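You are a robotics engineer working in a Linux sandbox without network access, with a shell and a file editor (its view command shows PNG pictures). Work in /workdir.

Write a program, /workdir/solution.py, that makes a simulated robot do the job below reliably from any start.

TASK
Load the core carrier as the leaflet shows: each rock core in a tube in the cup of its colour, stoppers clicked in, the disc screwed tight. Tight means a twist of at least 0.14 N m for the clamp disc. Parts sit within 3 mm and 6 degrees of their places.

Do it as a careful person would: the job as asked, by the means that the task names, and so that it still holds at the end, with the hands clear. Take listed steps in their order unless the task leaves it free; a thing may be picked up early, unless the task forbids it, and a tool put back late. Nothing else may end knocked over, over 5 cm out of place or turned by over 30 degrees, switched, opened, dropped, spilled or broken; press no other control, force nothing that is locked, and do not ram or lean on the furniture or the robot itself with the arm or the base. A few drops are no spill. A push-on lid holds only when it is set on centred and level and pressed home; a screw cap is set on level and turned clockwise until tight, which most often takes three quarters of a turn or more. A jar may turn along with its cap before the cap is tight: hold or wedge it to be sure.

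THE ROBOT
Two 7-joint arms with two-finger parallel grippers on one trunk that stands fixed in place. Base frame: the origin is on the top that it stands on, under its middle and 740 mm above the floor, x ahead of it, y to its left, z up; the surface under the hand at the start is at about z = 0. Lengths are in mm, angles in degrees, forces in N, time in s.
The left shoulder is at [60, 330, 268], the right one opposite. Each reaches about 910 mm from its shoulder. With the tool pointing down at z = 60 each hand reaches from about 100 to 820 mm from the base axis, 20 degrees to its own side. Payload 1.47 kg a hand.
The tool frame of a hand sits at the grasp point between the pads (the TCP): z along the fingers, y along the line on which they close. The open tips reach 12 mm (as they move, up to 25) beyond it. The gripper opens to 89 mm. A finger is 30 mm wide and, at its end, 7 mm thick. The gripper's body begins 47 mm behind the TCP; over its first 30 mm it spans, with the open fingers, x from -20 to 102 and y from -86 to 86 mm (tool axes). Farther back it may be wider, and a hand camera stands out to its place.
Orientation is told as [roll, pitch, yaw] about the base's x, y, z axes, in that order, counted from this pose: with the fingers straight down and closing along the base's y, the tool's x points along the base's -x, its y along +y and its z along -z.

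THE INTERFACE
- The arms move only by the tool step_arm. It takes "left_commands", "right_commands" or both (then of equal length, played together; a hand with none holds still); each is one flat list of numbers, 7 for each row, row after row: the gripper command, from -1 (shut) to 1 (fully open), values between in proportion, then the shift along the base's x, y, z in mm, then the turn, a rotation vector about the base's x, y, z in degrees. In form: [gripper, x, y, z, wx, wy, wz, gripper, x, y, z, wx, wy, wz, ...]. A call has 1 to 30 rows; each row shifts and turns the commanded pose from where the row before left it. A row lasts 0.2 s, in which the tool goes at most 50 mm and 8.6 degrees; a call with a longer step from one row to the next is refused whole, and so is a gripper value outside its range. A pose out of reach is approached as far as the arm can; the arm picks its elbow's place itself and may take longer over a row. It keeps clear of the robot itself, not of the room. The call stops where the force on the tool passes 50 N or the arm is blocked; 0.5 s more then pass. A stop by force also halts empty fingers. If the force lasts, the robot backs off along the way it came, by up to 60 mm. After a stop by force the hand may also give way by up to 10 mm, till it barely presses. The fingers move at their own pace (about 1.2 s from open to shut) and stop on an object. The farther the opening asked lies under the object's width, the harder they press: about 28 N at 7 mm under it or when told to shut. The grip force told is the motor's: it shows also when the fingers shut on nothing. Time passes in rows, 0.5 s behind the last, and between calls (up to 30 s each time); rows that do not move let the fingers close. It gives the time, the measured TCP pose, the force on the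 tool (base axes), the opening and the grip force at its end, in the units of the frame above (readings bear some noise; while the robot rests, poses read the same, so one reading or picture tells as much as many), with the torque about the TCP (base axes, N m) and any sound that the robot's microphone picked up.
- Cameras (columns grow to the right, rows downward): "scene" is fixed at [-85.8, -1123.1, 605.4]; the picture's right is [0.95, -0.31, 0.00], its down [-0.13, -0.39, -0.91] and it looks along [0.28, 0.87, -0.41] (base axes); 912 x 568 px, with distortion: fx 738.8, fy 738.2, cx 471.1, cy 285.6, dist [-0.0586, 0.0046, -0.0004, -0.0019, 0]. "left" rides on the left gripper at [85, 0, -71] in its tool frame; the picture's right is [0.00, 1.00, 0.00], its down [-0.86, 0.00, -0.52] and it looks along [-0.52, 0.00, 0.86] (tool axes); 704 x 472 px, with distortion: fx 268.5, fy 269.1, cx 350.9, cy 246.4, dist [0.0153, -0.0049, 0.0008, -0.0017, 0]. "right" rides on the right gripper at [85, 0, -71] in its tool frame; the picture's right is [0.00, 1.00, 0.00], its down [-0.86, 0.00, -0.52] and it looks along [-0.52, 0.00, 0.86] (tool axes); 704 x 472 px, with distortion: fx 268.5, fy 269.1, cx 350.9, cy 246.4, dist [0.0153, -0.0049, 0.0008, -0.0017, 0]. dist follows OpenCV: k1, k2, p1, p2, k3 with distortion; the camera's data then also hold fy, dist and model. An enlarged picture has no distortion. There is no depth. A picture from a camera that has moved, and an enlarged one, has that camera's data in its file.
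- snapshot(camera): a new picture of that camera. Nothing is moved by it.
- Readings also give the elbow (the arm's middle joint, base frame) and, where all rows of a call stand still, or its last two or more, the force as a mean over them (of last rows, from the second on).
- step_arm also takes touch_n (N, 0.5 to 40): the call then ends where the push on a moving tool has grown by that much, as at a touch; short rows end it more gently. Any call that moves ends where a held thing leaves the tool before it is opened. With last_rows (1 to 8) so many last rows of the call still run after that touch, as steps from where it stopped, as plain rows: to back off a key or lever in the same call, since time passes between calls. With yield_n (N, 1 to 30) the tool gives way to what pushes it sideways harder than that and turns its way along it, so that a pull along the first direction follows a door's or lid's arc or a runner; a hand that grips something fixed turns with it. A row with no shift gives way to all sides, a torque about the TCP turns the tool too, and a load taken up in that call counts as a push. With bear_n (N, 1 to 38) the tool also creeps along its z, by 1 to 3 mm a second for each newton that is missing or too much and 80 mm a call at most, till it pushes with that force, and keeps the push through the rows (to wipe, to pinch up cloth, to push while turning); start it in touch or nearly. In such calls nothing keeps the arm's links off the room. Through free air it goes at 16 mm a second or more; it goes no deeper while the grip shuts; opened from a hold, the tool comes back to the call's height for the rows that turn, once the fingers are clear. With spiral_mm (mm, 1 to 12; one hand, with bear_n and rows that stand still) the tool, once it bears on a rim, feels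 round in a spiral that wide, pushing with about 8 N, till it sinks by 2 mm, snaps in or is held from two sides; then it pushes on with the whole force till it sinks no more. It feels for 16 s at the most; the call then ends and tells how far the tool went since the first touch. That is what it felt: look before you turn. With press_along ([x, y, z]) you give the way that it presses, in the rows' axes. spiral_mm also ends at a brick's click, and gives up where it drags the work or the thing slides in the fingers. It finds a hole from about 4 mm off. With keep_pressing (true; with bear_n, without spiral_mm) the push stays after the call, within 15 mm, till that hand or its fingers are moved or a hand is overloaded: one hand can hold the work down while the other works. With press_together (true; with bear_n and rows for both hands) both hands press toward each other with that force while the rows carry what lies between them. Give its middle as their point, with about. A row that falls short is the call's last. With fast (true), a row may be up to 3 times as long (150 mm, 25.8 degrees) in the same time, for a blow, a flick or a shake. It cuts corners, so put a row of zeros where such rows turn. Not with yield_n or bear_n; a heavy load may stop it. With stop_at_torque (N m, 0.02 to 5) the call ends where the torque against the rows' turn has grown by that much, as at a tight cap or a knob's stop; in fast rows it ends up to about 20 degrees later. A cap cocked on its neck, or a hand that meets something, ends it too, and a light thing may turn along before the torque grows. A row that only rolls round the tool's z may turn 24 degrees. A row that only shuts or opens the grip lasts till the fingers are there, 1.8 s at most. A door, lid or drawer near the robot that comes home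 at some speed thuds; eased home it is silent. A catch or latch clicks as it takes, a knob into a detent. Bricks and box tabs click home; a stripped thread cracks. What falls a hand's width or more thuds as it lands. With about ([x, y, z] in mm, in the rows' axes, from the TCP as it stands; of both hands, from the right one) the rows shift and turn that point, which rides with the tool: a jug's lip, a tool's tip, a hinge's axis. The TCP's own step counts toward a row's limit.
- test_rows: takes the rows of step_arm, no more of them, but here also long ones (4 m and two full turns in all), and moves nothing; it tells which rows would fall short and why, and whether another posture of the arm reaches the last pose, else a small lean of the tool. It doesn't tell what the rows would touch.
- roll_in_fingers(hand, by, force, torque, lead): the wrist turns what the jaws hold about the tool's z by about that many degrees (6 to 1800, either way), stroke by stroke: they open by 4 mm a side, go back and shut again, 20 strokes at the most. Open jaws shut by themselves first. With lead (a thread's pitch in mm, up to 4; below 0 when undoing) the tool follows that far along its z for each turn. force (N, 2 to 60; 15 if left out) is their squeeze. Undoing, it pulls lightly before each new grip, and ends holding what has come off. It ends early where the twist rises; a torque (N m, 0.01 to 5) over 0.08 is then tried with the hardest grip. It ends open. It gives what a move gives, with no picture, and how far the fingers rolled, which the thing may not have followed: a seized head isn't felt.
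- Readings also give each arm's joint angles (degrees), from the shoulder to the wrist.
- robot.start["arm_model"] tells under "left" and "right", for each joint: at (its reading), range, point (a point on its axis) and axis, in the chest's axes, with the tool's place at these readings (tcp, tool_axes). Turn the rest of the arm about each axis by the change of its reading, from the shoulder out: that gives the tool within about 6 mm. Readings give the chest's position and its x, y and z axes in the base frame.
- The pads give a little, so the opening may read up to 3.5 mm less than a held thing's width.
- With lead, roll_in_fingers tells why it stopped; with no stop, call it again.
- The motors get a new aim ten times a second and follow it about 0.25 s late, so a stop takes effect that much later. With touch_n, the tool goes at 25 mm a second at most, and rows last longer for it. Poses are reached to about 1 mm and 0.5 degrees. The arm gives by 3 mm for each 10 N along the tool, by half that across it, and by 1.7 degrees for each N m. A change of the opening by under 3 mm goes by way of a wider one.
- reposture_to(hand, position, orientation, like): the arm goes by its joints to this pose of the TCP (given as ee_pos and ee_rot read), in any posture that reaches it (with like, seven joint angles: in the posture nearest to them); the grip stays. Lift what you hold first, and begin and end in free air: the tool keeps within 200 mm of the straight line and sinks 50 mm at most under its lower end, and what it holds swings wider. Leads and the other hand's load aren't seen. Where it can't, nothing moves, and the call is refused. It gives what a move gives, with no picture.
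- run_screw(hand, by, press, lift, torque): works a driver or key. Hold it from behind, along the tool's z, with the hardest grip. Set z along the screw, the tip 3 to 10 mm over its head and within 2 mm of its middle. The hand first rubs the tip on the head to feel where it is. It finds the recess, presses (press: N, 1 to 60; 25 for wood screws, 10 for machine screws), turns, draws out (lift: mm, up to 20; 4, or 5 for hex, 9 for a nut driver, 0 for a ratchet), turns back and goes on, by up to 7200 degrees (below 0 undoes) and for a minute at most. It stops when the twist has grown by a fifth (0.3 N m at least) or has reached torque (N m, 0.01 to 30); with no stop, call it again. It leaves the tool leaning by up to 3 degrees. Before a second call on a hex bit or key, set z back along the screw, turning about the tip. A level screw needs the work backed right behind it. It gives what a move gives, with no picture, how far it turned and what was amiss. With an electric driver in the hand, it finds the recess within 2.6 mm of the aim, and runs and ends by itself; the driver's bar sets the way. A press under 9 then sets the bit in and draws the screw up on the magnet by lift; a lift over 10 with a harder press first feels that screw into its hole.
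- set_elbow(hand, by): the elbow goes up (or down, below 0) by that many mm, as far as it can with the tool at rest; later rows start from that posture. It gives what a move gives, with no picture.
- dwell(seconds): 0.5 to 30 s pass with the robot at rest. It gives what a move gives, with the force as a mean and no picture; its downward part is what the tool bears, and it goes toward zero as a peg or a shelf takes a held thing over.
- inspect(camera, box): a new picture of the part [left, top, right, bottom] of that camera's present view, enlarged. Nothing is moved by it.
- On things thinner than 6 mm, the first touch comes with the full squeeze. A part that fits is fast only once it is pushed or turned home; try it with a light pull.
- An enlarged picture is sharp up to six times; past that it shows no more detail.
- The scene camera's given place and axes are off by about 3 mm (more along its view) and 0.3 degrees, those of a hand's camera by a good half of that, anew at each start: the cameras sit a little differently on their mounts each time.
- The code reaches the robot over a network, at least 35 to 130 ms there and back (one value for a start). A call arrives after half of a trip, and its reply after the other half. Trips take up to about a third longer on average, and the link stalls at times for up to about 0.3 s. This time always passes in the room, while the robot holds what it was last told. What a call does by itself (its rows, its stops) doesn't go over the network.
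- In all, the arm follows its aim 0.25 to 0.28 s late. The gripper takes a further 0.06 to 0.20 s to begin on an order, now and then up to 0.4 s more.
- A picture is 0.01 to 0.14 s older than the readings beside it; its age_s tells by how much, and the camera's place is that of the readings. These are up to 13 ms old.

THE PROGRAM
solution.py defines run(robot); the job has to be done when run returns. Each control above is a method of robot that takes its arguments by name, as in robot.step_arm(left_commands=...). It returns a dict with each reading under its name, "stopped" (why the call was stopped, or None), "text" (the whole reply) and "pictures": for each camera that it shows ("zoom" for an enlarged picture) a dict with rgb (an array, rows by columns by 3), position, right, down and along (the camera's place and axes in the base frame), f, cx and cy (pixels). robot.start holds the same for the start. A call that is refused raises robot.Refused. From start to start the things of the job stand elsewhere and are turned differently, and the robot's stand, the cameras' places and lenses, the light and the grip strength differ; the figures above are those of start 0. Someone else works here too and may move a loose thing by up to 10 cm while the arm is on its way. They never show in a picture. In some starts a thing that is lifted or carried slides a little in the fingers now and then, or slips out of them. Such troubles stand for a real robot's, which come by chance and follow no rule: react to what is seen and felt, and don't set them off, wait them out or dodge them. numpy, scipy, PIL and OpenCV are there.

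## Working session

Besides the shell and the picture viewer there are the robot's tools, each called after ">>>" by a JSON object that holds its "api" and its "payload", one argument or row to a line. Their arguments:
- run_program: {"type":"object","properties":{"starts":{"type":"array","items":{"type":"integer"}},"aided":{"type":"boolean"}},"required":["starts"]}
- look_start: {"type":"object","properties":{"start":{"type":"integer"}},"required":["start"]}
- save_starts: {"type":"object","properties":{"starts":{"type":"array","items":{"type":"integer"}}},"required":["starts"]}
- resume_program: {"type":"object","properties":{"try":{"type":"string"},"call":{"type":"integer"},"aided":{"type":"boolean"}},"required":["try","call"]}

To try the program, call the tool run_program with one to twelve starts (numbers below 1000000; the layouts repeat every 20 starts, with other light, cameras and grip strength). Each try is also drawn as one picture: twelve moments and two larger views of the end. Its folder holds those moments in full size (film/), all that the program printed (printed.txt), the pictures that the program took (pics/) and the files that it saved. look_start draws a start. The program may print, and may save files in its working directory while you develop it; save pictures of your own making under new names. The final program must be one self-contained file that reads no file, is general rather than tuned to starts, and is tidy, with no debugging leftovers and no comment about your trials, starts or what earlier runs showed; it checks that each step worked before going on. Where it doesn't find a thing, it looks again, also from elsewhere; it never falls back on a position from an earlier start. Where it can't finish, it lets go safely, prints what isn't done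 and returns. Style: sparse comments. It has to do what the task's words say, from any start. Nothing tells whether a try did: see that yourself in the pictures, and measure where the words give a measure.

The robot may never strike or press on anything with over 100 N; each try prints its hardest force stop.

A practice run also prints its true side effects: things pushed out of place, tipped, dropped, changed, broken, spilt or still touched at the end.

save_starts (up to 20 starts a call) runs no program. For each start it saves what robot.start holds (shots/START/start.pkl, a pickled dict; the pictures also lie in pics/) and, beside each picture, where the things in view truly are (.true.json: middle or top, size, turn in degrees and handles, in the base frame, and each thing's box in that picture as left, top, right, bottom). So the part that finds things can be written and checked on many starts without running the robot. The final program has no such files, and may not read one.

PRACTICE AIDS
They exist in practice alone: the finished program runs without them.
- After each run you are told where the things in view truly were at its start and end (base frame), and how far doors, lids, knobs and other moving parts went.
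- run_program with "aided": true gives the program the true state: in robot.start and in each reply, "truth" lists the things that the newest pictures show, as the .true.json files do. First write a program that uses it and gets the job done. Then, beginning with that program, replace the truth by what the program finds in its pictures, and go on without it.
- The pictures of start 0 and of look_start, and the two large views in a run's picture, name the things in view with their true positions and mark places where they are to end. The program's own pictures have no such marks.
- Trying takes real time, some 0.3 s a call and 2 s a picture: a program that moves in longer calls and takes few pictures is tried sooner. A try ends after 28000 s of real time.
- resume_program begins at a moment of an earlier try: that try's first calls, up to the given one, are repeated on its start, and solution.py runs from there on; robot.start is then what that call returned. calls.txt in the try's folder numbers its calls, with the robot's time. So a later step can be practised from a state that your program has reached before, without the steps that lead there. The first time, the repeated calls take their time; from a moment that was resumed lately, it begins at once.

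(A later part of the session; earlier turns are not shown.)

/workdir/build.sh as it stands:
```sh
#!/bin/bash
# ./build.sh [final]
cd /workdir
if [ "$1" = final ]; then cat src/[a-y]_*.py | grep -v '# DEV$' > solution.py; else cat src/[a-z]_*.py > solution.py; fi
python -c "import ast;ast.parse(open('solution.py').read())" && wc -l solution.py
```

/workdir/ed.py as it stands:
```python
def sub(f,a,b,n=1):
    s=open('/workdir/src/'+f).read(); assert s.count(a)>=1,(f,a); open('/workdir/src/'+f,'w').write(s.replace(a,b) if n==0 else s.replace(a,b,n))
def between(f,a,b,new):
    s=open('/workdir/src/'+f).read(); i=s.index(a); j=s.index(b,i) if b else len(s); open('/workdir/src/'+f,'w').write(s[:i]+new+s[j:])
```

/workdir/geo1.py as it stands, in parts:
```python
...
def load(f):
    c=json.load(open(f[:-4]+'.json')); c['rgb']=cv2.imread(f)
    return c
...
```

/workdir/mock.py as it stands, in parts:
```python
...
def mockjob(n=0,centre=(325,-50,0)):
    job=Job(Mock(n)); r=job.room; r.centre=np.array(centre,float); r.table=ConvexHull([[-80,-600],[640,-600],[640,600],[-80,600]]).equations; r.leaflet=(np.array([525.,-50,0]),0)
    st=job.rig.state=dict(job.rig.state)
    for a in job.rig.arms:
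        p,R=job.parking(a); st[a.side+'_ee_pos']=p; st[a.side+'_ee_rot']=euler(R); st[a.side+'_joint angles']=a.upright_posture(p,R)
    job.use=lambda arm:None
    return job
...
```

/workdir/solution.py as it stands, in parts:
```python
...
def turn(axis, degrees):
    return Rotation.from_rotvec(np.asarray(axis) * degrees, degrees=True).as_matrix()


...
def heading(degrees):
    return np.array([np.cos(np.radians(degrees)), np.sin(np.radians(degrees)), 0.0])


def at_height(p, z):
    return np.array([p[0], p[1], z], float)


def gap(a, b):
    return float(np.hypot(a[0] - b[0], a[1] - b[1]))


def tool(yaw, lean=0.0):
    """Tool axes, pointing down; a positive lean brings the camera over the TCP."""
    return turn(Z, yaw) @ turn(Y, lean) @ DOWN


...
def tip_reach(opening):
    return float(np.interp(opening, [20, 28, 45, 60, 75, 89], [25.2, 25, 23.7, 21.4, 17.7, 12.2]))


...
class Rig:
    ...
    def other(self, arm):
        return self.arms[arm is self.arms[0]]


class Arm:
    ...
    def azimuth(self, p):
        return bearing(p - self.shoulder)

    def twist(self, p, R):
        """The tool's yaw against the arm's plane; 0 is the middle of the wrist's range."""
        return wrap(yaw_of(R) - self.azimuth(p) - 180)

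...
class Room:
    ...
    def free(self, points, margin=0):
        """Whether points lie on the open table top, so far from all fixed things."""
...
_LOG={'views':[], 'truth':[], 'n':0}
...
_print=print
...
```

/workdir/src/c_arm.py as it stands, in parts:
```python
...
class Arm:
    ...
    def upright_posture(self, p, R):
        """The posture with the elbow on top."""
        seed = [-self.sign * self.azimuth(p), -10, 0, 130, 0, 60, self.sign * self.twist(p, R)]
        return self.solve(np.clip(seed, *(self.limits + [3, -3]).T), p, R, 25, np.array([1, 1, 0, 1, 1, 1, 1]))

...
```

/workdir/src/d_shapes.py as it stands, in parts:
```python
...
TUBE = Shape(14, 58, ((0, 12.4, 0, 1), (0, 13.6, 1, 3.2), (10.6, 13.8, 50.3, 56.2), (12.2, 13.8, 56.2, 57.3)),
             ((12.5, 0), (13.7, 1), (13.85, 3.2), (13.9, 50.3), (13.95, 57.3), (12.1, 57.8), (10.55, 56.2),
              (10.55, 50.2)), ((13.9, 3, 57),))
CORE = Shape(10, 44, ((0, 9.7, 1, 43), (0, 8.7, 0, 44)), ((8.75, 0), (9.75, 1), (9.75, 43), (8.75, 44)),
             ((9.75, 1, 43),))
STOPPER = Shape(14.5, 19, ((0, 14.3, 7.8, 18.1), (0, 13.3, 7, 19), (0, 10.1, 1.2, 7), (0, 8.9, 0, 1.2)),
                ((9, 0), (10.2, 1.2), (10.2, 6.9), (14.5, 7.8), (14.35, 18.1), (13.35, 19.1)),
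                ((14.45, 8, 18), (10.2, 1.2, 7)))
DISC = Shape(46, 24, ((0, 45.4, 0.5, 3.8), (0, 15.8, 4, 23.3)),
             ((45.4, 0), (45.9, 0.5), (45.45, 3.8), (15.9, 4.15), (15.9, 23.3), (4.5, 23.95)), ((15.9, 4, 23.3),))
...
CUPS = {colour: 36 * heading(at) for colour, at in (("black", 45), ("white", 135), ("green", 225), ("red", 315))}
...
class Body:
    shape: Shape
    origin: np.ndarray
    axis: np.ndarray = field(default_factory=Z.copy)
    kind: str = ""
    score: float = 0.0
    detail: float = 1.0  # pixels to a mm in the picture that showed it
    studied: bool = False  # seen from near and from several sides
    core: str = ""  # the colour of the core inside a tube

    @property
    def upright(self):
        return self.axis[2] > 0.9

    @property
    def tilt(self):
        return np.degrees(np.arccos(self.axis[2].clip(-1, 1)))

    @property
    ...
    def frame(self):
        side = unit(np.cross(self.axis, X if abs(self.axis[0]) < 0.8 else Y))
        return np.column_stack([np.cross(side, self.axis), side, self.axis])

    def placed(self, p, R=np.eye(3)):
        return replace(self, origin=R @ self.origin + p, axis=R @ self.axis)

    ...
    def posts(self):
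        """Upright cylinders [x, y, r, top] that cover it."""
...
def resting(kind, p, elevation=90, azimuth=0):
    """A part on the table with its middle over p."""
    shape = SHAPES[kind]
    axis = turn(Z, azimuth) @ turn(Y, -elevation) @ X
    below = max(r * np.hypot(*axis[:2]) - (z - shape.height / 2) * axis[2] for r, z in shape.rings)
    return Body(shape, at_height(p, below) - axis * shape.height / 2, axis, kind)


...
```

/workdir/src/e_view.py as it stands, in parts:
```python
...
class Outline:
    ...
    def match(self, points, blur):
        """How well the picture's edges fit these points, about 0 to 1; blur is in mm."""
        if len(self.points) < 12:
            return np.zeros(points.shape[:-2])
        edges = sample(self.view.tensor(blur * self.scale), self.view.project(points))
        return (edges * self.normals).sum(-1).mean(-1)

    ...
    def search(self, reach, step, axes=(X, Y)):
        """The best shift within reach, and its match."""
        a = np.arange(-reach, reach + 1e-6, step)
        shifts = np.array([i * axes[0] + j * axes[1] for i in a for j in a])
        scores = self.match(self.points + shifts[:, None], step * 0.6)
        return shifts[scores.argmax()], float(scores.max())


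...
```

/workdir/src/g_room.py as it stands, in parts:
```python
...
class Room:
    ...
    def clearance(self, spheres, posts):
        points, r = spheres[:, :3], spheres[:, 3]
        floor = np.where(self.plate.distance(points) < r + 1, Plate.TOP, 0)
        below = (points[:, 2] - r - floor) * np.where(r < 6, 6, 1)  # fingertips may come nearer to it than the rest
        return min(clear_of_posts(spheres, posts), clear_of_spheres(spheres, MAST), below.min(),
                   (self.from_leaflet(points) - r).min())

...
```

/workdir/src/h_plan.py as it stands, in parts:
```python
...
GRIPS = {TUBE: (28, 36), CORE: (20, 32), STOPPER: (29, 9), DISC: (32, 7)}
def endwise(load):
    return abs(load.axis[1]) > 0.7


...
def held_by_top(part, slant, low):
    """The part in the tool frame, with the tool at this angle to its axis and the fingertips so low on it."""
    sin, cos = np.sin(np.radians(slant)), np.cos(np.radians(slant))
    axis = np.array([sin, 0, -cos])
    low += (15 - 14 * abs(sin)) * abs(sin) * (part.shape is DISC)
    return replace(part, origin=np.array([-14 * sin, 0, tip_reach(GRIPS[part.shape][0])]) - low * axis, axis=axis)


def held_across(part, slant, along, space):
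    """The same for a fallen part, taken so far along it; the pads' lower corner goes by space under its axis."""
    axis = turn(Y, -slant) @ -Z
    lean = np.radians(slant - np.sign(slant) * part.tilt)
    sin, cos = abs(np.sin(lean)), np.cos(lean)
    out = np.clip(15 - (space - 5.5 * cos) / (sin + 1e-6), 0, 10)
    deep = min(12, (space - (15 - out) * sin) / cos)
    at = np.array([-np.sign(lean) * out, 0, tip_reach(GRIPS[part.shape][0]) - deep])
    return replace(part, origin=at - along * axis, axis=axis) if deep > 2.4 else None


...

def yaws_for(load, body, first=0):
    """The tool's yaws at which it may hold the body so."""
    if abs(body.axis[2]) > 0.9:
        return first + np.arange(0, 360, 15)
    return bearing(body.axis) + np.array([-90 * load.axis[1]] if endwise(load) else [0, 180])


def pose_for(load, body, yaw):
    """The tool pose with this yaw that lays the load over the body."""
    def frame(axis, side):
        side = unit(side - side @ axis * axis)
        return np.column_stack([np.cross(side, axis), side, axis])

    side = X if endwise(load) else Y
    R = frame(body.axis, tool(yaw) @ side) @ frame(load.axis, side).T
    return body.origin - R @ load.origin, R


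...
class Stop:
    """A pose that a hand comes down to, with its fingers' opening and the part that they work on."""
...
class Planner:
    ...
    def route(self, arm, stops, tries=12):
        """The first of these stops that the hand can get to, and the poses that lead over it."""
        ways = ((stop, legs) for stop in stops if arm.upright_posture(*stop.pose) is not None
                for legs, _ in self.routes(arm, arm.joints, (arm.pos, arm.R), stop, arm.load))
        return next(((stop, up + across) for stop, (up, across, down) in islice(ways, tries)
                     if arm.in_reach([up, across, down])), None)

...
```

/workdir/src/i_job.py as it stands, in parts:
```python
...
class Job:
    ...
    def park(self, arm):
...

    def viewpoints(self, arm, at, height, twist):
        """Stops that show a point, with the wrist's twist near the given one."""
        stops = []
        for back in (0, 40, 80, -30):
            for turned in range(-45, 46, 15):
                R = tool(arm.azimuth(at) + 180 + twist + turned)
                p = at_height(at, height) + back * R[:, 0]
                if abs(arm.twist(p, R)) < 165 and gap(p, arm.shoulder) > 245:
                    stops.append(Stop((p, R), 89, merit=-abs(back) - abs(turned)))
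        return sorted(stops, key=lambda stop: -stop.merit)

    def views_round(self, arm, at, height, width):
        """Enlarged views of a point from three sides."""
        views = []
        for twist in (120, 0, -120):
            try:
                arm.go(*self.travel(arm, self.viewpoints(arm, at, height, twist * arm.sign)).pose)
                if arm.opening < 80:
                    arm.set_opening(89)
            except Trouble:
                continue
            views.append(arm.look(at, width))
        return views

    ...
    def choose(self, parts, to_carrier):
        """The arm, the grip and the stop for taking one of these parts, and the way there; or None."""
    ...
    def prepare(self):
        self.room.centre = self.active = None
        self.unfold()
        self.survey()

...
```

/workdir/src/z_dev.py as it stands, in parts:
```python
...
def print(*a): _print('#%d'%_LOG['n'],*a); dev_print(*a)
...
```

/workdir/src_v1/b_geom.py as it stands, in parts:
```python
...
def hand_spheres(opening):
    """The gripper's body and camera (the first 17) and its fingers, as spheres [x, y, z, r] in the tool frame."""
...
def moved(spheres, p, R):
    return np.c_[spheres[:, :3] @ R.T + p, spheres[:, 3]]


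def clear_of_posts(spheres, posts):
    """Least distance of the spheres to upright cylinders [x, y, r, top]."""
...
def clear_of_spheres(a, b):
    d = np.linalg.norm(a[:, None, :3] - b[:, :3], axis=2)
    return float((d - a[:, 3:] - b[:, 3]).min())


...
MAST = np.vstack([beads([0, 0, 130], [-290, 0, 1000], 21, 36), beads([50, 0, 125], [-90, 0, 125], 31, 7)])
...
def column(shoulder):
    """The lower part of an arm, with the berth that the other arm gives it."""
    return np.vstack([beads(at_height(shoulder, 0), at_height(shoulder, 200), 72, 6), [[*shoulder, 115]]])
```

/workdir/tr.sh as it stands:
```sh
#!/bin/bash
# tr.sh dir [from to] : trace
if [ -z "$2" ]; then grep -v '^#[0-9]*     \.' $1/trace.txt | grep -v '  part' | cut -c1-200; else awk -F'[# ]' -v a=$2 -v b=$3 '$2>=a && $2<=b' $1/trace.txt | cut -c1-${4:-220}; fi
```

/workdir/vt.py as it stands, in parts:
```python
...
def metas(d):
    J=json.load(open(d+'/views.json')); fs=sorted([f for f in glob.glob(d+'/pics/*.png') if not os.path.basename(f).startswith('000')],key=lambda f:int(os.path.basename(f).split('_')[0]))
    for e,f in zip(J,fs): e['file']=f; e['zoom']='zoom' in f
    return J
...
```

```bash
cd /workdir; ./tr.sh runs/020_start94 383 400 200 | cut -c1-200; python - <<'E'
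from vt import *
J=metas('runs/020_start94')
last=None
for e in J:
    t=[(t['centre'],t['tilt']) for t in e['truth'] if t['name']=='red rock core']
    if e['n']>255 and e['n']<530 and t!=last: print(e['n'],e['side'],t)
    last=t
E
grep -E '^#(4[0-9][0-9]|5[0-2][0-9]) (fallen|astray|STUDY|recog)' runs/020_start94/trace.txt | cut -c1-250
```

```text
#383     . step_a l 1  444.20 [ 366.2 -261.7  100.1] [-0.1 55.1 79.7] F [ 0.1  0.4 -0.4] 35.1 [  27   40   36  105   81   18 -126]  
#385     . step_a l 1  445.20 [ 366.2 -261.7  100.1] [-0.2 55.1 79.7] F [ 0.5 -0.8  0.7] 35.1 [  27   40   36  105   81   18 -126]  
#386 hover red [ 359.94 -296.93    9.75] 0.74 red err [-0.13 -0.94  0.25]
#387     . step_a l 9 {'touch_n': 5} 448.90 [ 366.1 -261.8   28.5] [ 0.1 54.7 79.4] F [ 0.2  0.7 -0.2] 35.1 [  27   50   36  100   85   16 -137]  
#388     . step_a l 1  449.60 [ 365.9 -261.9   28.8] [ 0.1 54.7 79.4] F [-0.4  0.2  0.2] 35.1 [  27   50   36  100   85   16 -137]  
#389 down red [ 360.   -296.63    9.75] 0.79 red err [-0.31 -0.96 -0.01]
#390     . step_a l 1  450.60 [ 366.6 -260.5   28.5] [-0.2 55.2 79.7] F [-0.9  0.  -0.4] 35.1 [  26   50   37  100   87   16 -139]  
#391     . step_a l 1  451.90 [ 366.5 -260.6   28.5] [-0.2 55.2 79.7] F [-0.5  0.   0.5] 19.1 [  26   50   37  100   87   16 -139]  
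#392     . step_a l 1  452.70 [ 366.5 -260.6   28.5] [-0.2 55.2 79.7] F [-0.5  0.  -0.4] 19.1 [  26   50   37  100   87   16 -139]  
#395     . step_a l 23  456.50 [ 369.2 -157.9  123.5] [ -0.1   6.8 142.2] F [0.9 0.5 0.5] 0.2 [ 88  27 -34 106  17  46   9] stopped in row 16 (left hand): the held thing left the tool; the commanded p
#396     . step_a l 1  458.10 [ 367.9 -158.4  123.5] [  0.    6.9 142.1] F [ 1.1  1.  -0.4] 45.3 [ 88  26 -34 107  17  45  10]  
#396 Trying again: the red slipped out of the fingers
#398     . step_a l 3  459.40 [ 368.1 -158.8  160.3] [  0.    6.9 142.1] F [-0.5  0.1 -0.1] 45.3 [ 89  23 -34 104  14  50  11]  
#399     . step_a l 1  461.00 [ 368.3 -158.8  160.1] [  0.    6.9 142.1] F [-0.2 -0.1  0.1] 88.9 [ 89  23 -34 104  14  50  11]  
265 right [([381.0, -341.0, 22.0], 0)]
275 right [([363.0, -275.0, 10.0], 90)]
393 left [([364.0, -276.0, 10.0], 90)]
403 left [([131.0, -300.0, 10.0], 90)]
#439 fallen red [([130.0, -300.0, 10.0], 90, 0.59)]
#462 recognise red [ 130.08 -300.12    9.75] []
#462 STUDY nothing 0.00
#479 astray red [([315.0, -61.0, 106.0], 6, np.float64(0.08)), ([319.0, -63.0, 74.0], 18, np.float64(0.08)), ([348.0, -62.0, 64.0], 84, np.float64(0.06)), ([348.0, -62.0, 62.0], 96, np.float64(0.05)), ([307.0, -69.0, 73.0], 34, np.float64(0.05))]
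#522 fallen red []
```

View /workdir/runs/020_start94/film.png

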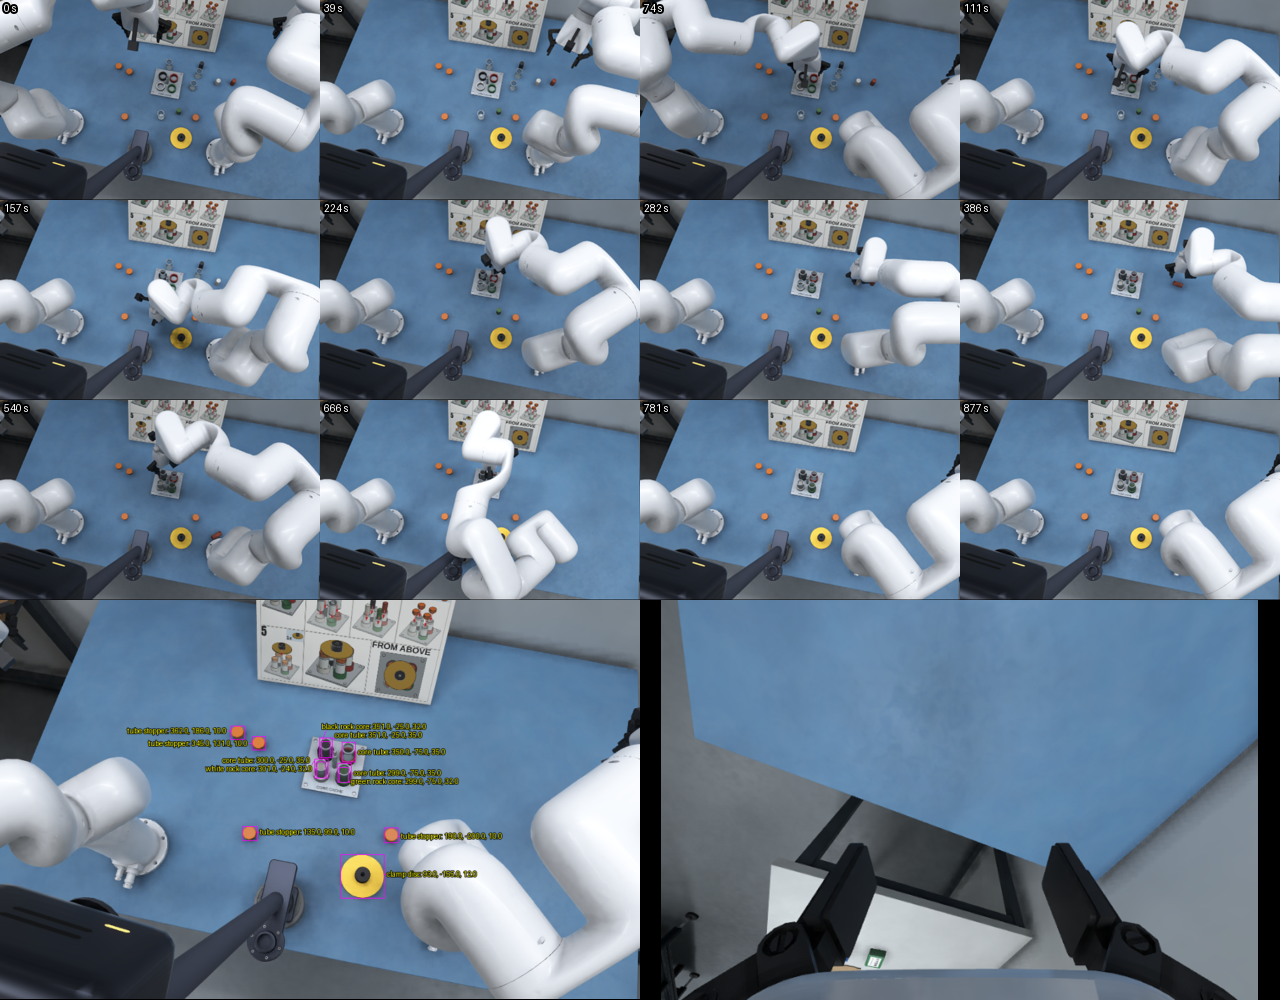

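```bash
cd /workdir && cat > slips.py <<'E'
import re,sys,json,glob,numpy as np
K={'core tube':'tube','tube stopper':'stopper','clamp disc':'disc','red rock core':'red','green rock core':'green','black rock core':'black','white rock core':'white'}
for d in sys.argv[1:]:
    try: L=open(d+'/trace.txt').read().split('\n'); J=json.load(open(d+'/views.json'))
    except Exception: continue
    for i,l in enumerate(L):
        m=re.match(r'#(\d+) .*the (\w+) slipped out',l)
        if not m: continue
        n,k=int(m[1]),m[2]
        s=[x for x in L[max(0,i-4):i] if 'step_a' in x][-2]; p=np.array(re.search(r'\[(.*?)\]',s[s.index('step_a'):].split('}')[-1])[1].split(),float); row=re.search(r'row (\d+)',s); rows=re.search(r'step_a . (\d+)',s)[1]
        b=[e for e in J if e['n']<n][-1]; before=[t for t in b['truth'] if K.get(t['name'])==k]
        after=[t for e in J if n<e['n']<n+60 for t in e['truth'] if K.get(t['name'])==k and all(np.linalg.norm(np.array(t['centre'])-u['centre'])>4 for u in before)]
        print(d[5:],k,'from',np.round(b['p'][:2]),'at',p.round(),'row',row and row[1],'/',rows,'->',after and (after[0]['centre'],after[0]['tilt'],round(np.hypot(*(p[:2]-after[0]['centre'][:2])))))
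E
python slips.py runs/01* runs/02*; ./tr.sh runs/020_start94 440 462 170 | grep -v '  part'
```

```text
010_start60 tube from [452. 268.] at [348. -76. 100.] row None / 3 -> ([374.0, 164.0, 14.0], 90, 241)
011_start60 green from [ 276. -128.] at [ 276. -128.   57.] row None / 1 -> ([274.0, -135.0, 22.0], 0, 7)
011_start71 green from [447. -32.] at [447. -32.  57.] row None / 1 -> ([461.0, -7.0, 10.0], 90, 29)
011_start71 stopper from [374. 168.] at [374. 168.  34.] row None / 1 -> ([380.0, 170.0, 10.0], 0, 7)
012_start61 stopper from [ 89. 103.] at [ 89. 103.  34.] row None / 1 -> ([265.0, 37.0, 15.0], 90, 188)
012_start62 tube from [368.  53.] at [368.  53.  61.] row None / 1 -> ([332.0, 56.0, 14.0], 90, 36)
012_start62 tube from [148. -96.] at [148. -96.  62.] row None / 1 -> ([163.0, -43.0, 14.0], 90, 55)
#441     . step_a r 18  504.80 [ 293.4 -563.5  300.1] [  0.1   0.3 -64.6] F [-0.2  1.1 -0.2] 88.7 [ -46  -29    0  132    0   77 -161]  
#442     . repost r 0 {'hand': 'right'} 506.40 [ 293.7 -563.1  300. ] [  0.1   0.3 -65.1] F [0.1 0.6 0.5] 88.7 [ -46  -29    0  132    0   77 -160]  
#443   test left (row 17: the arm would meet the other arm; short by 35.0 mm and 4.0 degrees; no clear post
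#444   test left (row 18: the arm would meet the other arm; short by 35.0 mm and 4.0 degrees; no clear post
#445   test left (row 16: the arm would meet the other arm; short by 31.0 mm and 4.0 degrees; no clear post
#446   test left (row 17: the arm would meet the other arm; short by 31.0 mm and 4.0 degrees; no clear post
#447   test left (row 17: the arm would meet the other arm; short by 30.0 mm and 3.0 degrees; no clear post
#448   test left (row 18: the arm would meet the other arm; short by 28.0 mm and 3.0 degrees; no clear post
#449   test left (row 17: the arm would meet the other arm; short by 24.0 mm and 2.0 degrees; no clear post
#450   test left (row 18: the arm would meet the other arm; short by 23.0 mm and 2.0 degrees; no clear post
#451   test left (row 16: the arm would meet the other arm; short by 44.0 mm and 6.0 degrees; no clear post
#452   test left (row 17: the arm would meet the other arm; short by 44.0 mm and 6.0 degrees; no clear post
#453   test left (row 16: the arm would meet the other arm; short by 40.0 mm and 5.0 degrees; no clear post
#454   test left (row 17: the arm would meet the other arm; short by 40.0 mm and 5.0 degrees; no clear post
#455   test left (row 18: the arm would meet the other arm; short by 8.0 mm and 0.0 degrees; no clear postu
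#456   test left (row 19: the arm would meet the other arm; short by 19.0 mm and 0.0 degrees; no clear post
#457   test left (row 20: the arm would meet the other arm; short by 19.0 mm and 0.0 degrees; no clear post
#458   test left (row 15: the arm would meet the other arm; short by 50.0 mm and 5.0 degrees; no clear post
#459   test left (row 15: the arm would meet the other arm; short by 10.0 mm and 1.0 degrees; no clear post
#461     . step_a l 2  523.40 [292.7 563.3 300.3] [ 0.1 -0.1 64.7] F [-0.2  1.1 -0.4] 88.9 [ -45  -29    0  132    0   77 -160]  
#462     . repost l 0 {'hand': 'left'} 524.10 [292.7 563.4 300.3] [ 0.1 -0.1 64.7] F [ 0.8  0.1 -0.3] 88.9 [ -45  -29    0  132    0   77 -160]  
#462 recognise red [ 130.08 -300.12    9.75] []
#462 STUDY nothing 0.00Traceback (most recent call last):
  File "/workdir/slips.py", line 10, in <module>
    s=[x for x in L[max(0,i-4):i] if 'step_a' in x][-2]; p=np.array(re.search(r'\[(.*?)\]',s[s.index('step_a'):].split('}')[-1])[1].split(),float); row=re.search(r'row (\d+)',s); rows=re.search(r'step_a . (\d+)',s)[1]
      ~~~~~~~~~~~~~~~~~~~~~~~~~~~~~~~~~~~~~~~~~~~~~^^^^
IndexError: list index out of range
```

```bash
cd /workdir && sed -i "s/s=\[x for x in L\[max(0,i-4):i\] if 'step_a' in x\]\[-2\]/s=[x for x in L[max(0,i-6):i] if 'step_a' in x]; s=([x for x in s if 'left the tool' in x] or s)[-1]/" slips.py && python slips.py runs/01* runs/02* 2>&1 | cut -c1-150
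```

```text
010_start60 tube from [452. 268.] at [386.  46. 179.] row 14 / 17 -> ([374.0, 164.0, 14.0], 90, 118)
011_start60 green from [ 276. -128.] at [300. -78. 146.] row 6 / 6 -> ([274.0, -135.0, 22.0], 0, 63)
011_start71 green from [447. -32.] at [404.  46. 146.] row 8 / 14 -> ([461.0, -7.0, 10.0], 90, 78)
011_start71 stopper from [374. 168.] at [348. 206. 152.] row 8 / 9 -> ([380.0, 170.0, 10.0], 0, 48)
012_start61 stopper from [ 89. 103.] at [323. -13. 129.] row 14 / 14 -> ([265.0, 37.0, 15.0], 90, 77)
012_start62 tube from [368.  53.] at [350. -25. 135.] row 6 / 6 -> ([332.0, 56.0, 14.0], 90, 83)
012_start62 tube from [148. -96.] at [290. -30. 135.] row 10 / 10 -> ([163.0, -43.0, 14.0], 90, 127)
012_start62 red from [350. -75.] at [ 291. -566.  295.] row None / 20 -> []
015_start67 tube from [353. 170.] at [300.  25. 136.] row None / 9 -> ([308.0, 98.0, 14.0], 90, 73)
019_start88 stopper from [250. 104.] at [ 333. -126.  152.] row 18 / 19 -> ([251.0, -62.0, 10.0], 180, 104)
019_start90 tube from [243. 440.] at [293.  74. 175.] row 20 / 20 -> ([294.0, 244.0, 14.0], 90, 170)
019_start92 white from [408.   1.] at [366.  32. 171.] row 8 / 9 -> ([421.0, -78.0, 10.0], 90, 123)
019_start92 white from [410. -90.] at [411. -90. 107.] row 7 / 30 -> ([405.0, -109.0, 10.0], 90, 20)
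019_start92 disc from [291. -75.] at [295. -60. 181.] row 7 / 10 -> ([294.0, -72.0, 12.0], 0, 12)
020_start94 red from [ 382. -341.] at [ 356. -126.  147.] row 13 / 13 -> ([363.0, -275.0, 10.0], 90, 150)
020_start94 red from [ 366. -261.] at [ 369. -158.  124.] row 16 / 23 -> ([131.0, -300.0, 10.0], 90, 277)
```

```bash
cd /workdir && cat > e1.py <<'E'
from ed import *
sub('d_shapes.py','''    core: str = ""  # the colour of the core inside a tube
''','''    core: str = ""  # the colour of the core inside a tube
    lean: float = 0.0  # of the tool round a part that it holds by the ends
''')
between('h_plan.py','def held_across','def yaws_for','''def on_pads(lean, space, opening):
    """Where a part's axis meets the pads of a tool that leans so, if their lower corner goes by space under it."""
    sin, cos = abs(np.sin(np.radians(lean))), np.cos(np.radians(lean))
    out = np.clip(15 - (space - 5.5 * cos) / (sin + 1e-6), 0, 10)
    deep = min(12, (space - (15 - out) * sin) / cos)
    return np.array([-np.sign(lean) * out, 0, tip_reach(opening) - deep]) if deep > 2.4 else None


def held_across(part, slant, along, space):
    """A fallen part in the tool frame, taken so far along it."""
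    axis = turn(Y, -slant) @ -Z
    at = on_pads(slant - np.sign(slant) * part.tilt, space, GRIPS[part.shape][0])
    return None if at is None else replace(part, origin=at - along * axis, axis=axis)


def held_by_ends(part, axis, lean, out):
    at = on_pads(lean, part.shape.radius - 2.4, part.shape.height) + out * X
    return replace(part, origin=at - axis * part.shape.height / 2, axis=axis, lean=lean)


def grips(part):
    """Ways to hold a part, each with its cost."""
    shape, ways = part.shape, []
    if part.tilt < 55:
        ways += [(held_by_top(part, a, GRIPS[shape][1]), abs(a) / 3) for a in (0, 15, -15, 30, -30, 42, -42)]
        ways.append((held_by_top(part, 0, shape.height - 5), 25))
        ways += [(load.placed(out * X), cost + 30) for load, cost in ways[:5] + ways[-1:] for out in (8, -8)]
    if part.upright or shape is DISC:
        return ways
    for a in (15, 25, 35, 40, 45, 50, 55, 70, 90, 110, 125, 132, 140, 160, 180):
        if not -10 < part.tilt - a < 56:
            continue
        # Up to 55 degrees the part can be stood up; one that is upside down is first laid on its side.
        cost = abs(a - part.tilt / 2) / 4 if a < 56 else abs(a - 128) / 4 if a < 146 and part.tilt > 135 else 30
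        alongs = {TUBE: (34, 48, 14), CORE: (26, 37, 12), STOPPER: (13 + 2 * part.axis[2],)}[shape]
        for (i, along), shallow, sign in product(enumerate(alongs), (0, 1), (1, -1)):
            space = shape.radius - 7.3 if shallow else (part.origin + along * part.axis)[2] - 2.2
            ways.append((held_across(part, sign * a, along, space), cost + 8 * i + 10 * shallow))
    if abs(part.tilt - 90) < 25:
        for (lean, out), sign, axis in product(((0, 0), (0, 9), (20, 0), (35, 0), (45, 0), (55, 0)), (1, -1), (Y, -Y)):
            ways.append((held_by_ends(part, axis, sign * lean, sign * out), 48 + out + lean / 4))
    return [(load, cost) for load, cost in ways if load]


''')
sub('h_plan.py','''@ frame(load.axis, side).T''','''@ frame(load.axis, side).T @ turn(Y, load.lean * endwise(load))''')
between('i_job.py','    def viewpoints','    def views_round','''    def viewpoints(self, arm, at, height, twist):
        """Stops that show a point, with the wrist's twist near the given one."""
        stops = []
        for back, turned in product((0, 40, 80, -30, 130, 190), (0, 15, -15, 30, -30, 45, -45)):
            R = tool(arm.azimuth(at) + 180 + twist + turned)
            p = at_height(at, height) + back * R[:, 0]
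            if abs(arm.twist(p, R)) < 165 and gap(p, arm.shoulder) > 245 and gap(p, self.rig.other(arm).shoulder) > 175:
                stops.append(Stop((p, R), 89, merit=-abs(back) - abs(turned)))
        return sorted(stops, key=lambda stop: -stop.merit)

''')
E
python e1.py; ./build.sh; python mock.py | cut -c1-130 | tail -12
cat > ex_cov.py <<'E'

def run(robot):
    job=Job(robot); job.prepare(); r=job.room; job.park(job.active); r.filled=dict.fromkeys(CUPS,1)
    cases=[(f'col{a}',np.array([60,-330,0.])+74.5*heading(a),a+90) for a in (-90,-45,0,23,60,90,130)]
    cases+=[(f'mast{a}',64.5*heading(a),a+90) for a in (0,-40,-75,-110)]
    cases+=[(f'free{p}',np.array([*p,0.]),az) for p in ((170,-330),(150,-420),(40,-170),(-30,-150),(60,-500),(300,-600),(600,-420)) for az in (0,90)]
    cases+=[('leaf',r.leaflet[0]-11*heading(r.leaflet[1]),r.leaflet[1]+90)]
    for name,p,az in cases:
        b=replace(resting('red',p,0,az),studied=True); r.parts=[b]; job.active=None; n=_LOG['n']
        job.use=lambda arm:None
        V=[(arm.side[0],tw) for arm in job.rig.arms for tw in (120,0,-120) if job.planner.route(arm,job.viewpoints(arm,b.middle,120,tw*arm.sign))]
        n1=_LOG['n']; c=job.choose([b],True)
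        _print(name,az,bool(r.free(p)),'views',''.join(v[0] for v in V),n1-n,'grip',_LOG['n']-n1,c and (c[0].side,c[1].axis.round(2),c[1].lean,round(np.degrees(np.arccos(-c[2].pose[1][2,2])))))
E
cp solution.py /tmp/sol.py; cat /tmp/sol.py ex_cov.py > solution.py
```

```text
1911 solution.py
red 0 90 (251, -50) 0.4 ('right', array([-7.89, 22.  , 18.28]), array([-0., -1., -0.]), 'lean', 20, 53, 0, np.True_)
red 0 0 (325, 4.5) 0.5 ('right', array([ -9.  , -22.  ,  16.18]), array([0., 1., 0.]), 'lean', 0, 53, 0, np.True_)
tube 0 0 (325, 9) 0.4 ('right', array([  0.  , -29.  ,  10.11]), array([0., 1., 0.]), 'lean', 0, 67, 0, np.True_)
stopper 90 0 (325, -3) 0.3 None
stopper 90 0 (325, 4) 0.7 ('right', array([-8.  ,  0.  , 33.92]), array([ 0.,  0., -1.]), 'lean', 0, 38, 62, np.True_)
stopper 0 0 (325, 3) 0.5 ('right', array([-9. , -9.5, 13.2]), array([0., 1., 0.]), 'lean', 0, 28, 0, np.True_)
stopper 0 90 (325, 3) 0.1 None
red 90 0 (325, -5) 0.3 None
red 0 90 (512, -50) 0.3 ('right', array([ -9.  , -22.  ,  16.18]), array([0., 1., 0.]), 'lean', 0, 53, 0, np.True_)
red 0 90 (66, 0) 0.1 None
None
right Body(shape=Shape(radius=14, height=58, solids=((0, 12.4, 0, 1), (0, 13.6, 1, 3.2), (10.6, 13.8, 50.3, 56.2), (12.2, 13.8, 56
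```

>>> {"api": "run_program", "payload": {
  "starts": [94],
  "aided": true
}}

```text
start 94: the program ran to its end; ended at 240 s after 394 calls; force stops 0; side effects: none; picture: runs/021_start94/film.png
truly, at the start (base frame, mm): core tube middle [326.0, -166.0, 29.0], turned 6.0 degrees; red rock core middle [381.0, -340.0, 22.0], turned 117.0 degrees; core tube middle [167.0, -54.0, 29.0], turned -30.0 degrees; black rock core middle [436.0, -187.0, 22.0], turned -43.0 degrees; core tube middle [388.0, -181.0, 29.0], turned -72.0 degrees; white rock core middle [367.0, -272.0, 22.0], turned 38.0 degrees; core tube middle [407.0, -43.0, 29.0], turned -26.0 degrees; green rock core middle [200.0, -125.0, 22.0], turned -93.0 degrees; tube stopper middle [362.0, 186.0, 10.0], turned 38.0 degrees; tube stopper middle [135.0, 99.0, 10.0], turned -85.0 degrees; tube stopper middle [345.0, 131.0, 10.0], turned -17.0 degrees; tube stopper middle [190.0, -200.0, 10.0], turned 46.0 degrees; clamp disc middle [93.0, -155.0, 12.0], turned 2.0 degrees; core carrier leaflet middle [614.0, -31.0, 133.0], turned -88.0 degrees
truly, at the end (base frame, mm): core tube middle [326.0, -166.0, 29.0], turned 6.0 degrees; red rock core middle [381.0, -340.0, 22.0], turned 117.0 degrees; core tube middle [167.0, -54.0, 29.0], turned -30.0 degrees; black rock core middle [436.0, -187.0, 22.0], turned -43.0 degrees; core tube middle [388.0, -181.0, 29.0], turned -72.0 degrees; white rock core middle [367.0, -272.0, 22.0], turned 38.0 degrees; core tube middle [407.0, -43.0, 29.0], turned -26.0 degrees; green rock core middle [200.0, -125.0, 22.0], turned -93.0 degrees; tube stopper middle [362.0, 186.0, 10.0], turned 38.0 degrees; tube stopper middle [135.0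, 99.0, 10.0], turned -85.0 degrees; tube stopper middle [345.0, 131.0, 10.0], turned -17.0 degrees; tube stopper middle [190.0, -200.0, 10.0], turned 46.0 degrees; clamp disc middle [93.0, -155.0, 12.0], turned 2.0 degrees
col-90 0 True views r 1 grip 3 None
col-45 45 True views lr 2 grip 3 None
col0 90 True views lr 6 grip 3 None
col23 113 True views llr 7 grip 3 None
col60 150 True views llr 13 grip 3 None
col90 180 True views llr 11 grip 1 None
col130 220 True views llr 13 grip 0 None
mast0 90 True views lllrrr 6 grip 0 None
mast-40 50 True views llrr 4 grip 0 None
mast-75 15 True views llrr 7 grip 0 None
mast-110 -20 True views lrr 6 grip 0 None
free(170, -330) 0 True views lr 6 grip 2 ('right', array([ 0.77,  0.  , -0.64]), 0.0, 40)
free(170, -330) 90 True views lr 6 grip 5 ('right', array([-0., -1., -0.]), -35, 35)
free(150, -420) 0 True views lrrr 4 grip 2 ('right', array([ 0.77,  0.  , -0.64]), 0.0, 40)
free(150, -420) 90 True views lrrr 4 grip 7 ('right', array([0., 1., 0.]), 35, 35)
free(40, -170) 0 True views lllrr 19 grip 2 ('right', array([-0.64,  0.  , -0.77]), 0.0, 50)
free(40, -170) 90 True views lllrr 19 grip 2 ('right', array([ 0.94,  0.  , -0.34]), 0.0, 20)
free(-30, -150) 0 True views llrr 24 grip 51 ('right', array([-0.71,  0.  , -0.71]), 0.0, 45)
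free(-30, -150) 90 True views llrr 24 grip 10 ('right', array([0., 1., 0.]), -20, 20)
free(60, -500) 0 True views rrr 3 grip 2 ('right', array([-0.64,  0.  , -0.77]), 0.0, 50)
free(60, -500) 90 True views rrr 3 grip 2 ('right', array([0., 1., 0.]), 45, 45)
free(300, -600) 0 True views rrr 3 grip 2 ('right', array([ 0.77,  0.  , -0.64]), 0.0, 40)
free(300, -600) 90 True views rrr 3 grip 3 ('right', array([ 0.77,  0.  , -0.64]), 0.0, 40)
free(600, -420) 0 True views rrr 3 grip 2 ('right', array([-0., -1., -0.]), 0, 0)
free(600, -420) 90 True views rrr 3 grip 2 ('right', array([-0.94,  0.  , -0.34]), 0.0, 20)
leaf 92.0 True views lllrrr 6 grip 2 ('right', array([0., 1., 0.]), 0, 0)
```

```bash
cd /workdir && ./build.sh; grep -E 'option|test ' runs/021_start94/trace.txt | awk -F'[# ]' '$2<150' | grep -B3 option | cut -c1-150 | head -24; cat > t16.py <<'E'
from mock import *
job=mockjob(); r=job.room; P=job.planner
for name,p,az in [('col23',np.array([60,-330,0.])+74.5*heading(23),113),('mast0',64.5*heading(0),90),('mast-40',64.5*heading(-40),50)]:
    b=resting('red',p,0,az); r.parts=[b]; posts=r.posts(b)
    for arm in job.rig.arms:
        for load,cost in grips(b):
            if not endwise(load): continue
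            yaw=yaws_for(load,b)[0]; pp,R=pose_for(load,b,yaw)
            if (pp-200*R[:,2]-p)@heading(az-90)<20: continue
            S=moved(hand_spheres(53),pp,R); other=column(job.rig.other(arm).shoulder)
            print(name,arm.side,load.lean,load.axis[1],'cam up' if R[2,0]>0 else 'cam down','twist',round(arm.twist(pp,R)),'wrist',round(gap(pp-300*R[:,2],arm.shoulder)),'posts',round(clear_of_posts(S,posts),1),'mast',round(clear_of_spheres(S,MAST),1),'all',round(r.clearance(S,posts),1),'berth',round(clear_of_spheres(S[:17]+[0,0,100,0],other),1),arm.upright_posture(pp,R) is not None)
E
python t16.py | grep -v 'mast.* left'
```

```text
1911 solution.py
#78   test right (row 16: the arm would meet the robot's body; short by 32.0 mm and 0.0 degrees; no clear p
#79   test right (row 17: the arm would meet the robot's body; short by 34.0 mm and 0.0 degrees; no clear p
#80   test right (row 17: the arm would meet the robot's body; short by 32.0 mm and 0.0 degrees; no clear p
#80 option right red [  38.   -404.5     9.75] -68.50 [-0. -1. -0.] 90.00 False False
#83   test right (row 24: the arm would meet the robot's body; short by 17.0 mm and 0.0 degrees; no clear p
#84   test right (row 25: the arm would meet the robot's body; short by 17.0 mm and 0.0 degrees; no clear p
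#85   test right (row 26: the arm would meet the robot's body; short by 14.0 mm and 0.0 degrees; no clear p
#85 option right red [  97.12 -398.24    9.75] -68.50 [-0. -1. -0.] -225.00 False False
--
#92   test right (row 15: the arm would meet the robot's body; short by 15.0 mm and 5.0 degrees; no clear p
#93   test right (row 15: the arm would meet the robot's body; short by 15.0 mm and 5.0 degrees; no clear p
#94   test right (row 21: the arm would meet the robot's body; short by 12.0 mm and 0.0 degrees; no clear p
#94 option right red [ 134.5  -352.      9.75] -68.50 [-0. -1. -0.] -180.00 False False
--
#102   test right (row 15: the arm would meet the robot's body; short by 10.0 mm and 3.0 degrees; no clear p
#103   test right (row 14: the arm would meet the robot's body; short by 7.0 mm and 0.0 degrees; no clear po
#104   test right (row 19: the arm would meet the robot's body; short by 19.0 mm and 0.0 degrees; no clear p
#104 option right red [ 137.17 -321.14    9.75] -68.50 [-0. -1. -0.] -157.00 False False
--
#118   test right (row 19: the arm would meet the robot's body; short by 14.0 mm and 0.0 degrees; no clear p
#119   test right (row 19: the arm would meet the robot's body; short by 33.0 mm and 0.0 degrees; no clear p
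#120   test right (row 22: the arm would meet the robot's body; short by 9.0 mm and 0.0 degrees; no clear po
#120 option right red [ 116.3  -276.48    9.75] -68.50 [-0. -1. -0.] -120.00 False False
--
col23 left 20 1.0 cam up twist -73 wrist 613 posts -50.4 mast 203.5 all -50.4 berth -94.0 True
col23 left -20 -1.0 cam down twist 107 wrist 613 posts -10.9 mast 203.5 all -10.9 berth -78.1 True
col23 left 35 1.0 cam up twist -73 wrist 608 posts -21.7 mast 203.5 all -21.7 berth -85.1 True
col23 left -35 -1.0 cam down twist 107 wrist 608 posts 2.8 mast 203.5 all 2.8 berth -41.0 True
col23 left 45 1.0 cam up twist -74 wrist 609 posts 2.3 mast 205.0 all 2.3 berth -63.8 True
col23 left -45 -1.0 cam down twist 106 wrist 609 posts 5.0 mast 205.0 all -2.4 berth -15.6 True
col23 left 55 1.0 cam up twist -74 wrist 612 posts 7.3 mast 207.8 all 7.3 berth -39.3 True
col23 left -55 -1.0 cam down twist 106 wrist 612 posts 7.3 mast 207.8 all -25.0 berth 9.3 True
col23 right 20 1.0 cam up twist -180 wrist 176 posts -50.4 mast 203.5 all -50.4 berth 449.5 False
col23 right -20 -1.0 cam down twist 0 wrist 176 posts -10.9 mast 203.5 all -10.9 berth 449.5 False
col23 right 35 1.0 cam up twist -180 wrist 249 posts -21.7 mast 203.5 all -21.7 berth 444.1 False
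col23 right -35 -1.0 cam down twist 0 wrist 249 posts 2.8 mast 203.5 all 2.8 berth 444.1 True
col23 right 45 1.0 cam up twist -180 wrist 293 posts 2.3 mast 205.0 all 2.3 berth 442.1 False
col23 right -45 -1.0 cam down twist 0 wrist 293 posts 5.0 mast 205.0 all -2.4 berth 442.1 True
col23 right 55 1.0 cam up twist -180 wrist 330 posts 7.3 mast 207.8 all 7.3 berth 441.5 False
col23 right -55 -1.0 cam down twist 0 wrist 330 posts 7.3 mast 207.8 all -25.0 berth 441.5 True
mast0 right 20 1.0 cam up twist 91 wrist 347 posts -3.4 mast -30.7 all -30.7 berth 157.1 True
mast0 right -20 -1.0 cam down twist -89 wrist 347 posts -3.4 mast -32.1 all -32.1 berth 157.1 True
mast0 right 35 1.0 cam up twist 91 wrist 376 posts -2.9 mast -21.2 all -21.2 berth 163.6 True
mast0 right -35 -1.0 cam down twist -89 wrist 376 posts -2.9 mast -9.8 all -9.8 berth 163.6 True
mast0 right 45 1.0 cam up twist 92 wrist 398 posts -1.1 mast -16.4 all -16.4 berth 170.0 True
mast0 right -45 -1.0 cam down twist -88 wrist 398 posts -1.1 mast 9.6 all -2.4 berth 170.0 True
mast0 right 55 1.0 cam up twist 92 wrist 420 posts 1.3 mast -5.3 all -5.3 berth 177.7 True
mast0 right -55 -1.0 cam down twist -88 wrist 420 posts 1.3 mast 29.9 all -25.0 berth 177.7 True
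mast-40 right 20 1.0 cam up twist 48 wrist 233 posts -3.4 mast -32.4 all -32.4 berth 196.5 True
mast-40 right -20 -1.0 cam down twist -132 wrist 233 posts -3.4 mast -15.3 all -15.3 berth 219.3 True
mast-40 right 35 1.0 cam up twist 48 wrist 215 posts -2.9 mast -20.0 all -20.0 berth 213.0 True
mast-40 right -35 -1.0 cam down twist -132 wrist 215 posts -2.9 mast 7.8 all -2.9 berth 243.3 True
mast-40 right 45 1.0 cam up twist 49 wrist 216 posts -1.1 mast -7.5 all -7.5 berth 227.3 True
mast-40 right -45 -1.0 cam down twist -131 wrist 216 posts -1.1 mast 26.6 all -2.4 berth 254.7 True
mast-40 right 55 1.0 cam up twist 49 wrist 223 posts 1.3 mast 7.4 all 1.3 berth 243.3 True
mast-40 right -55 -1.0 cam down twist -131 wrist 223 posts 1.3 mast 46.2 all -25.0 berth 265.6 True
```

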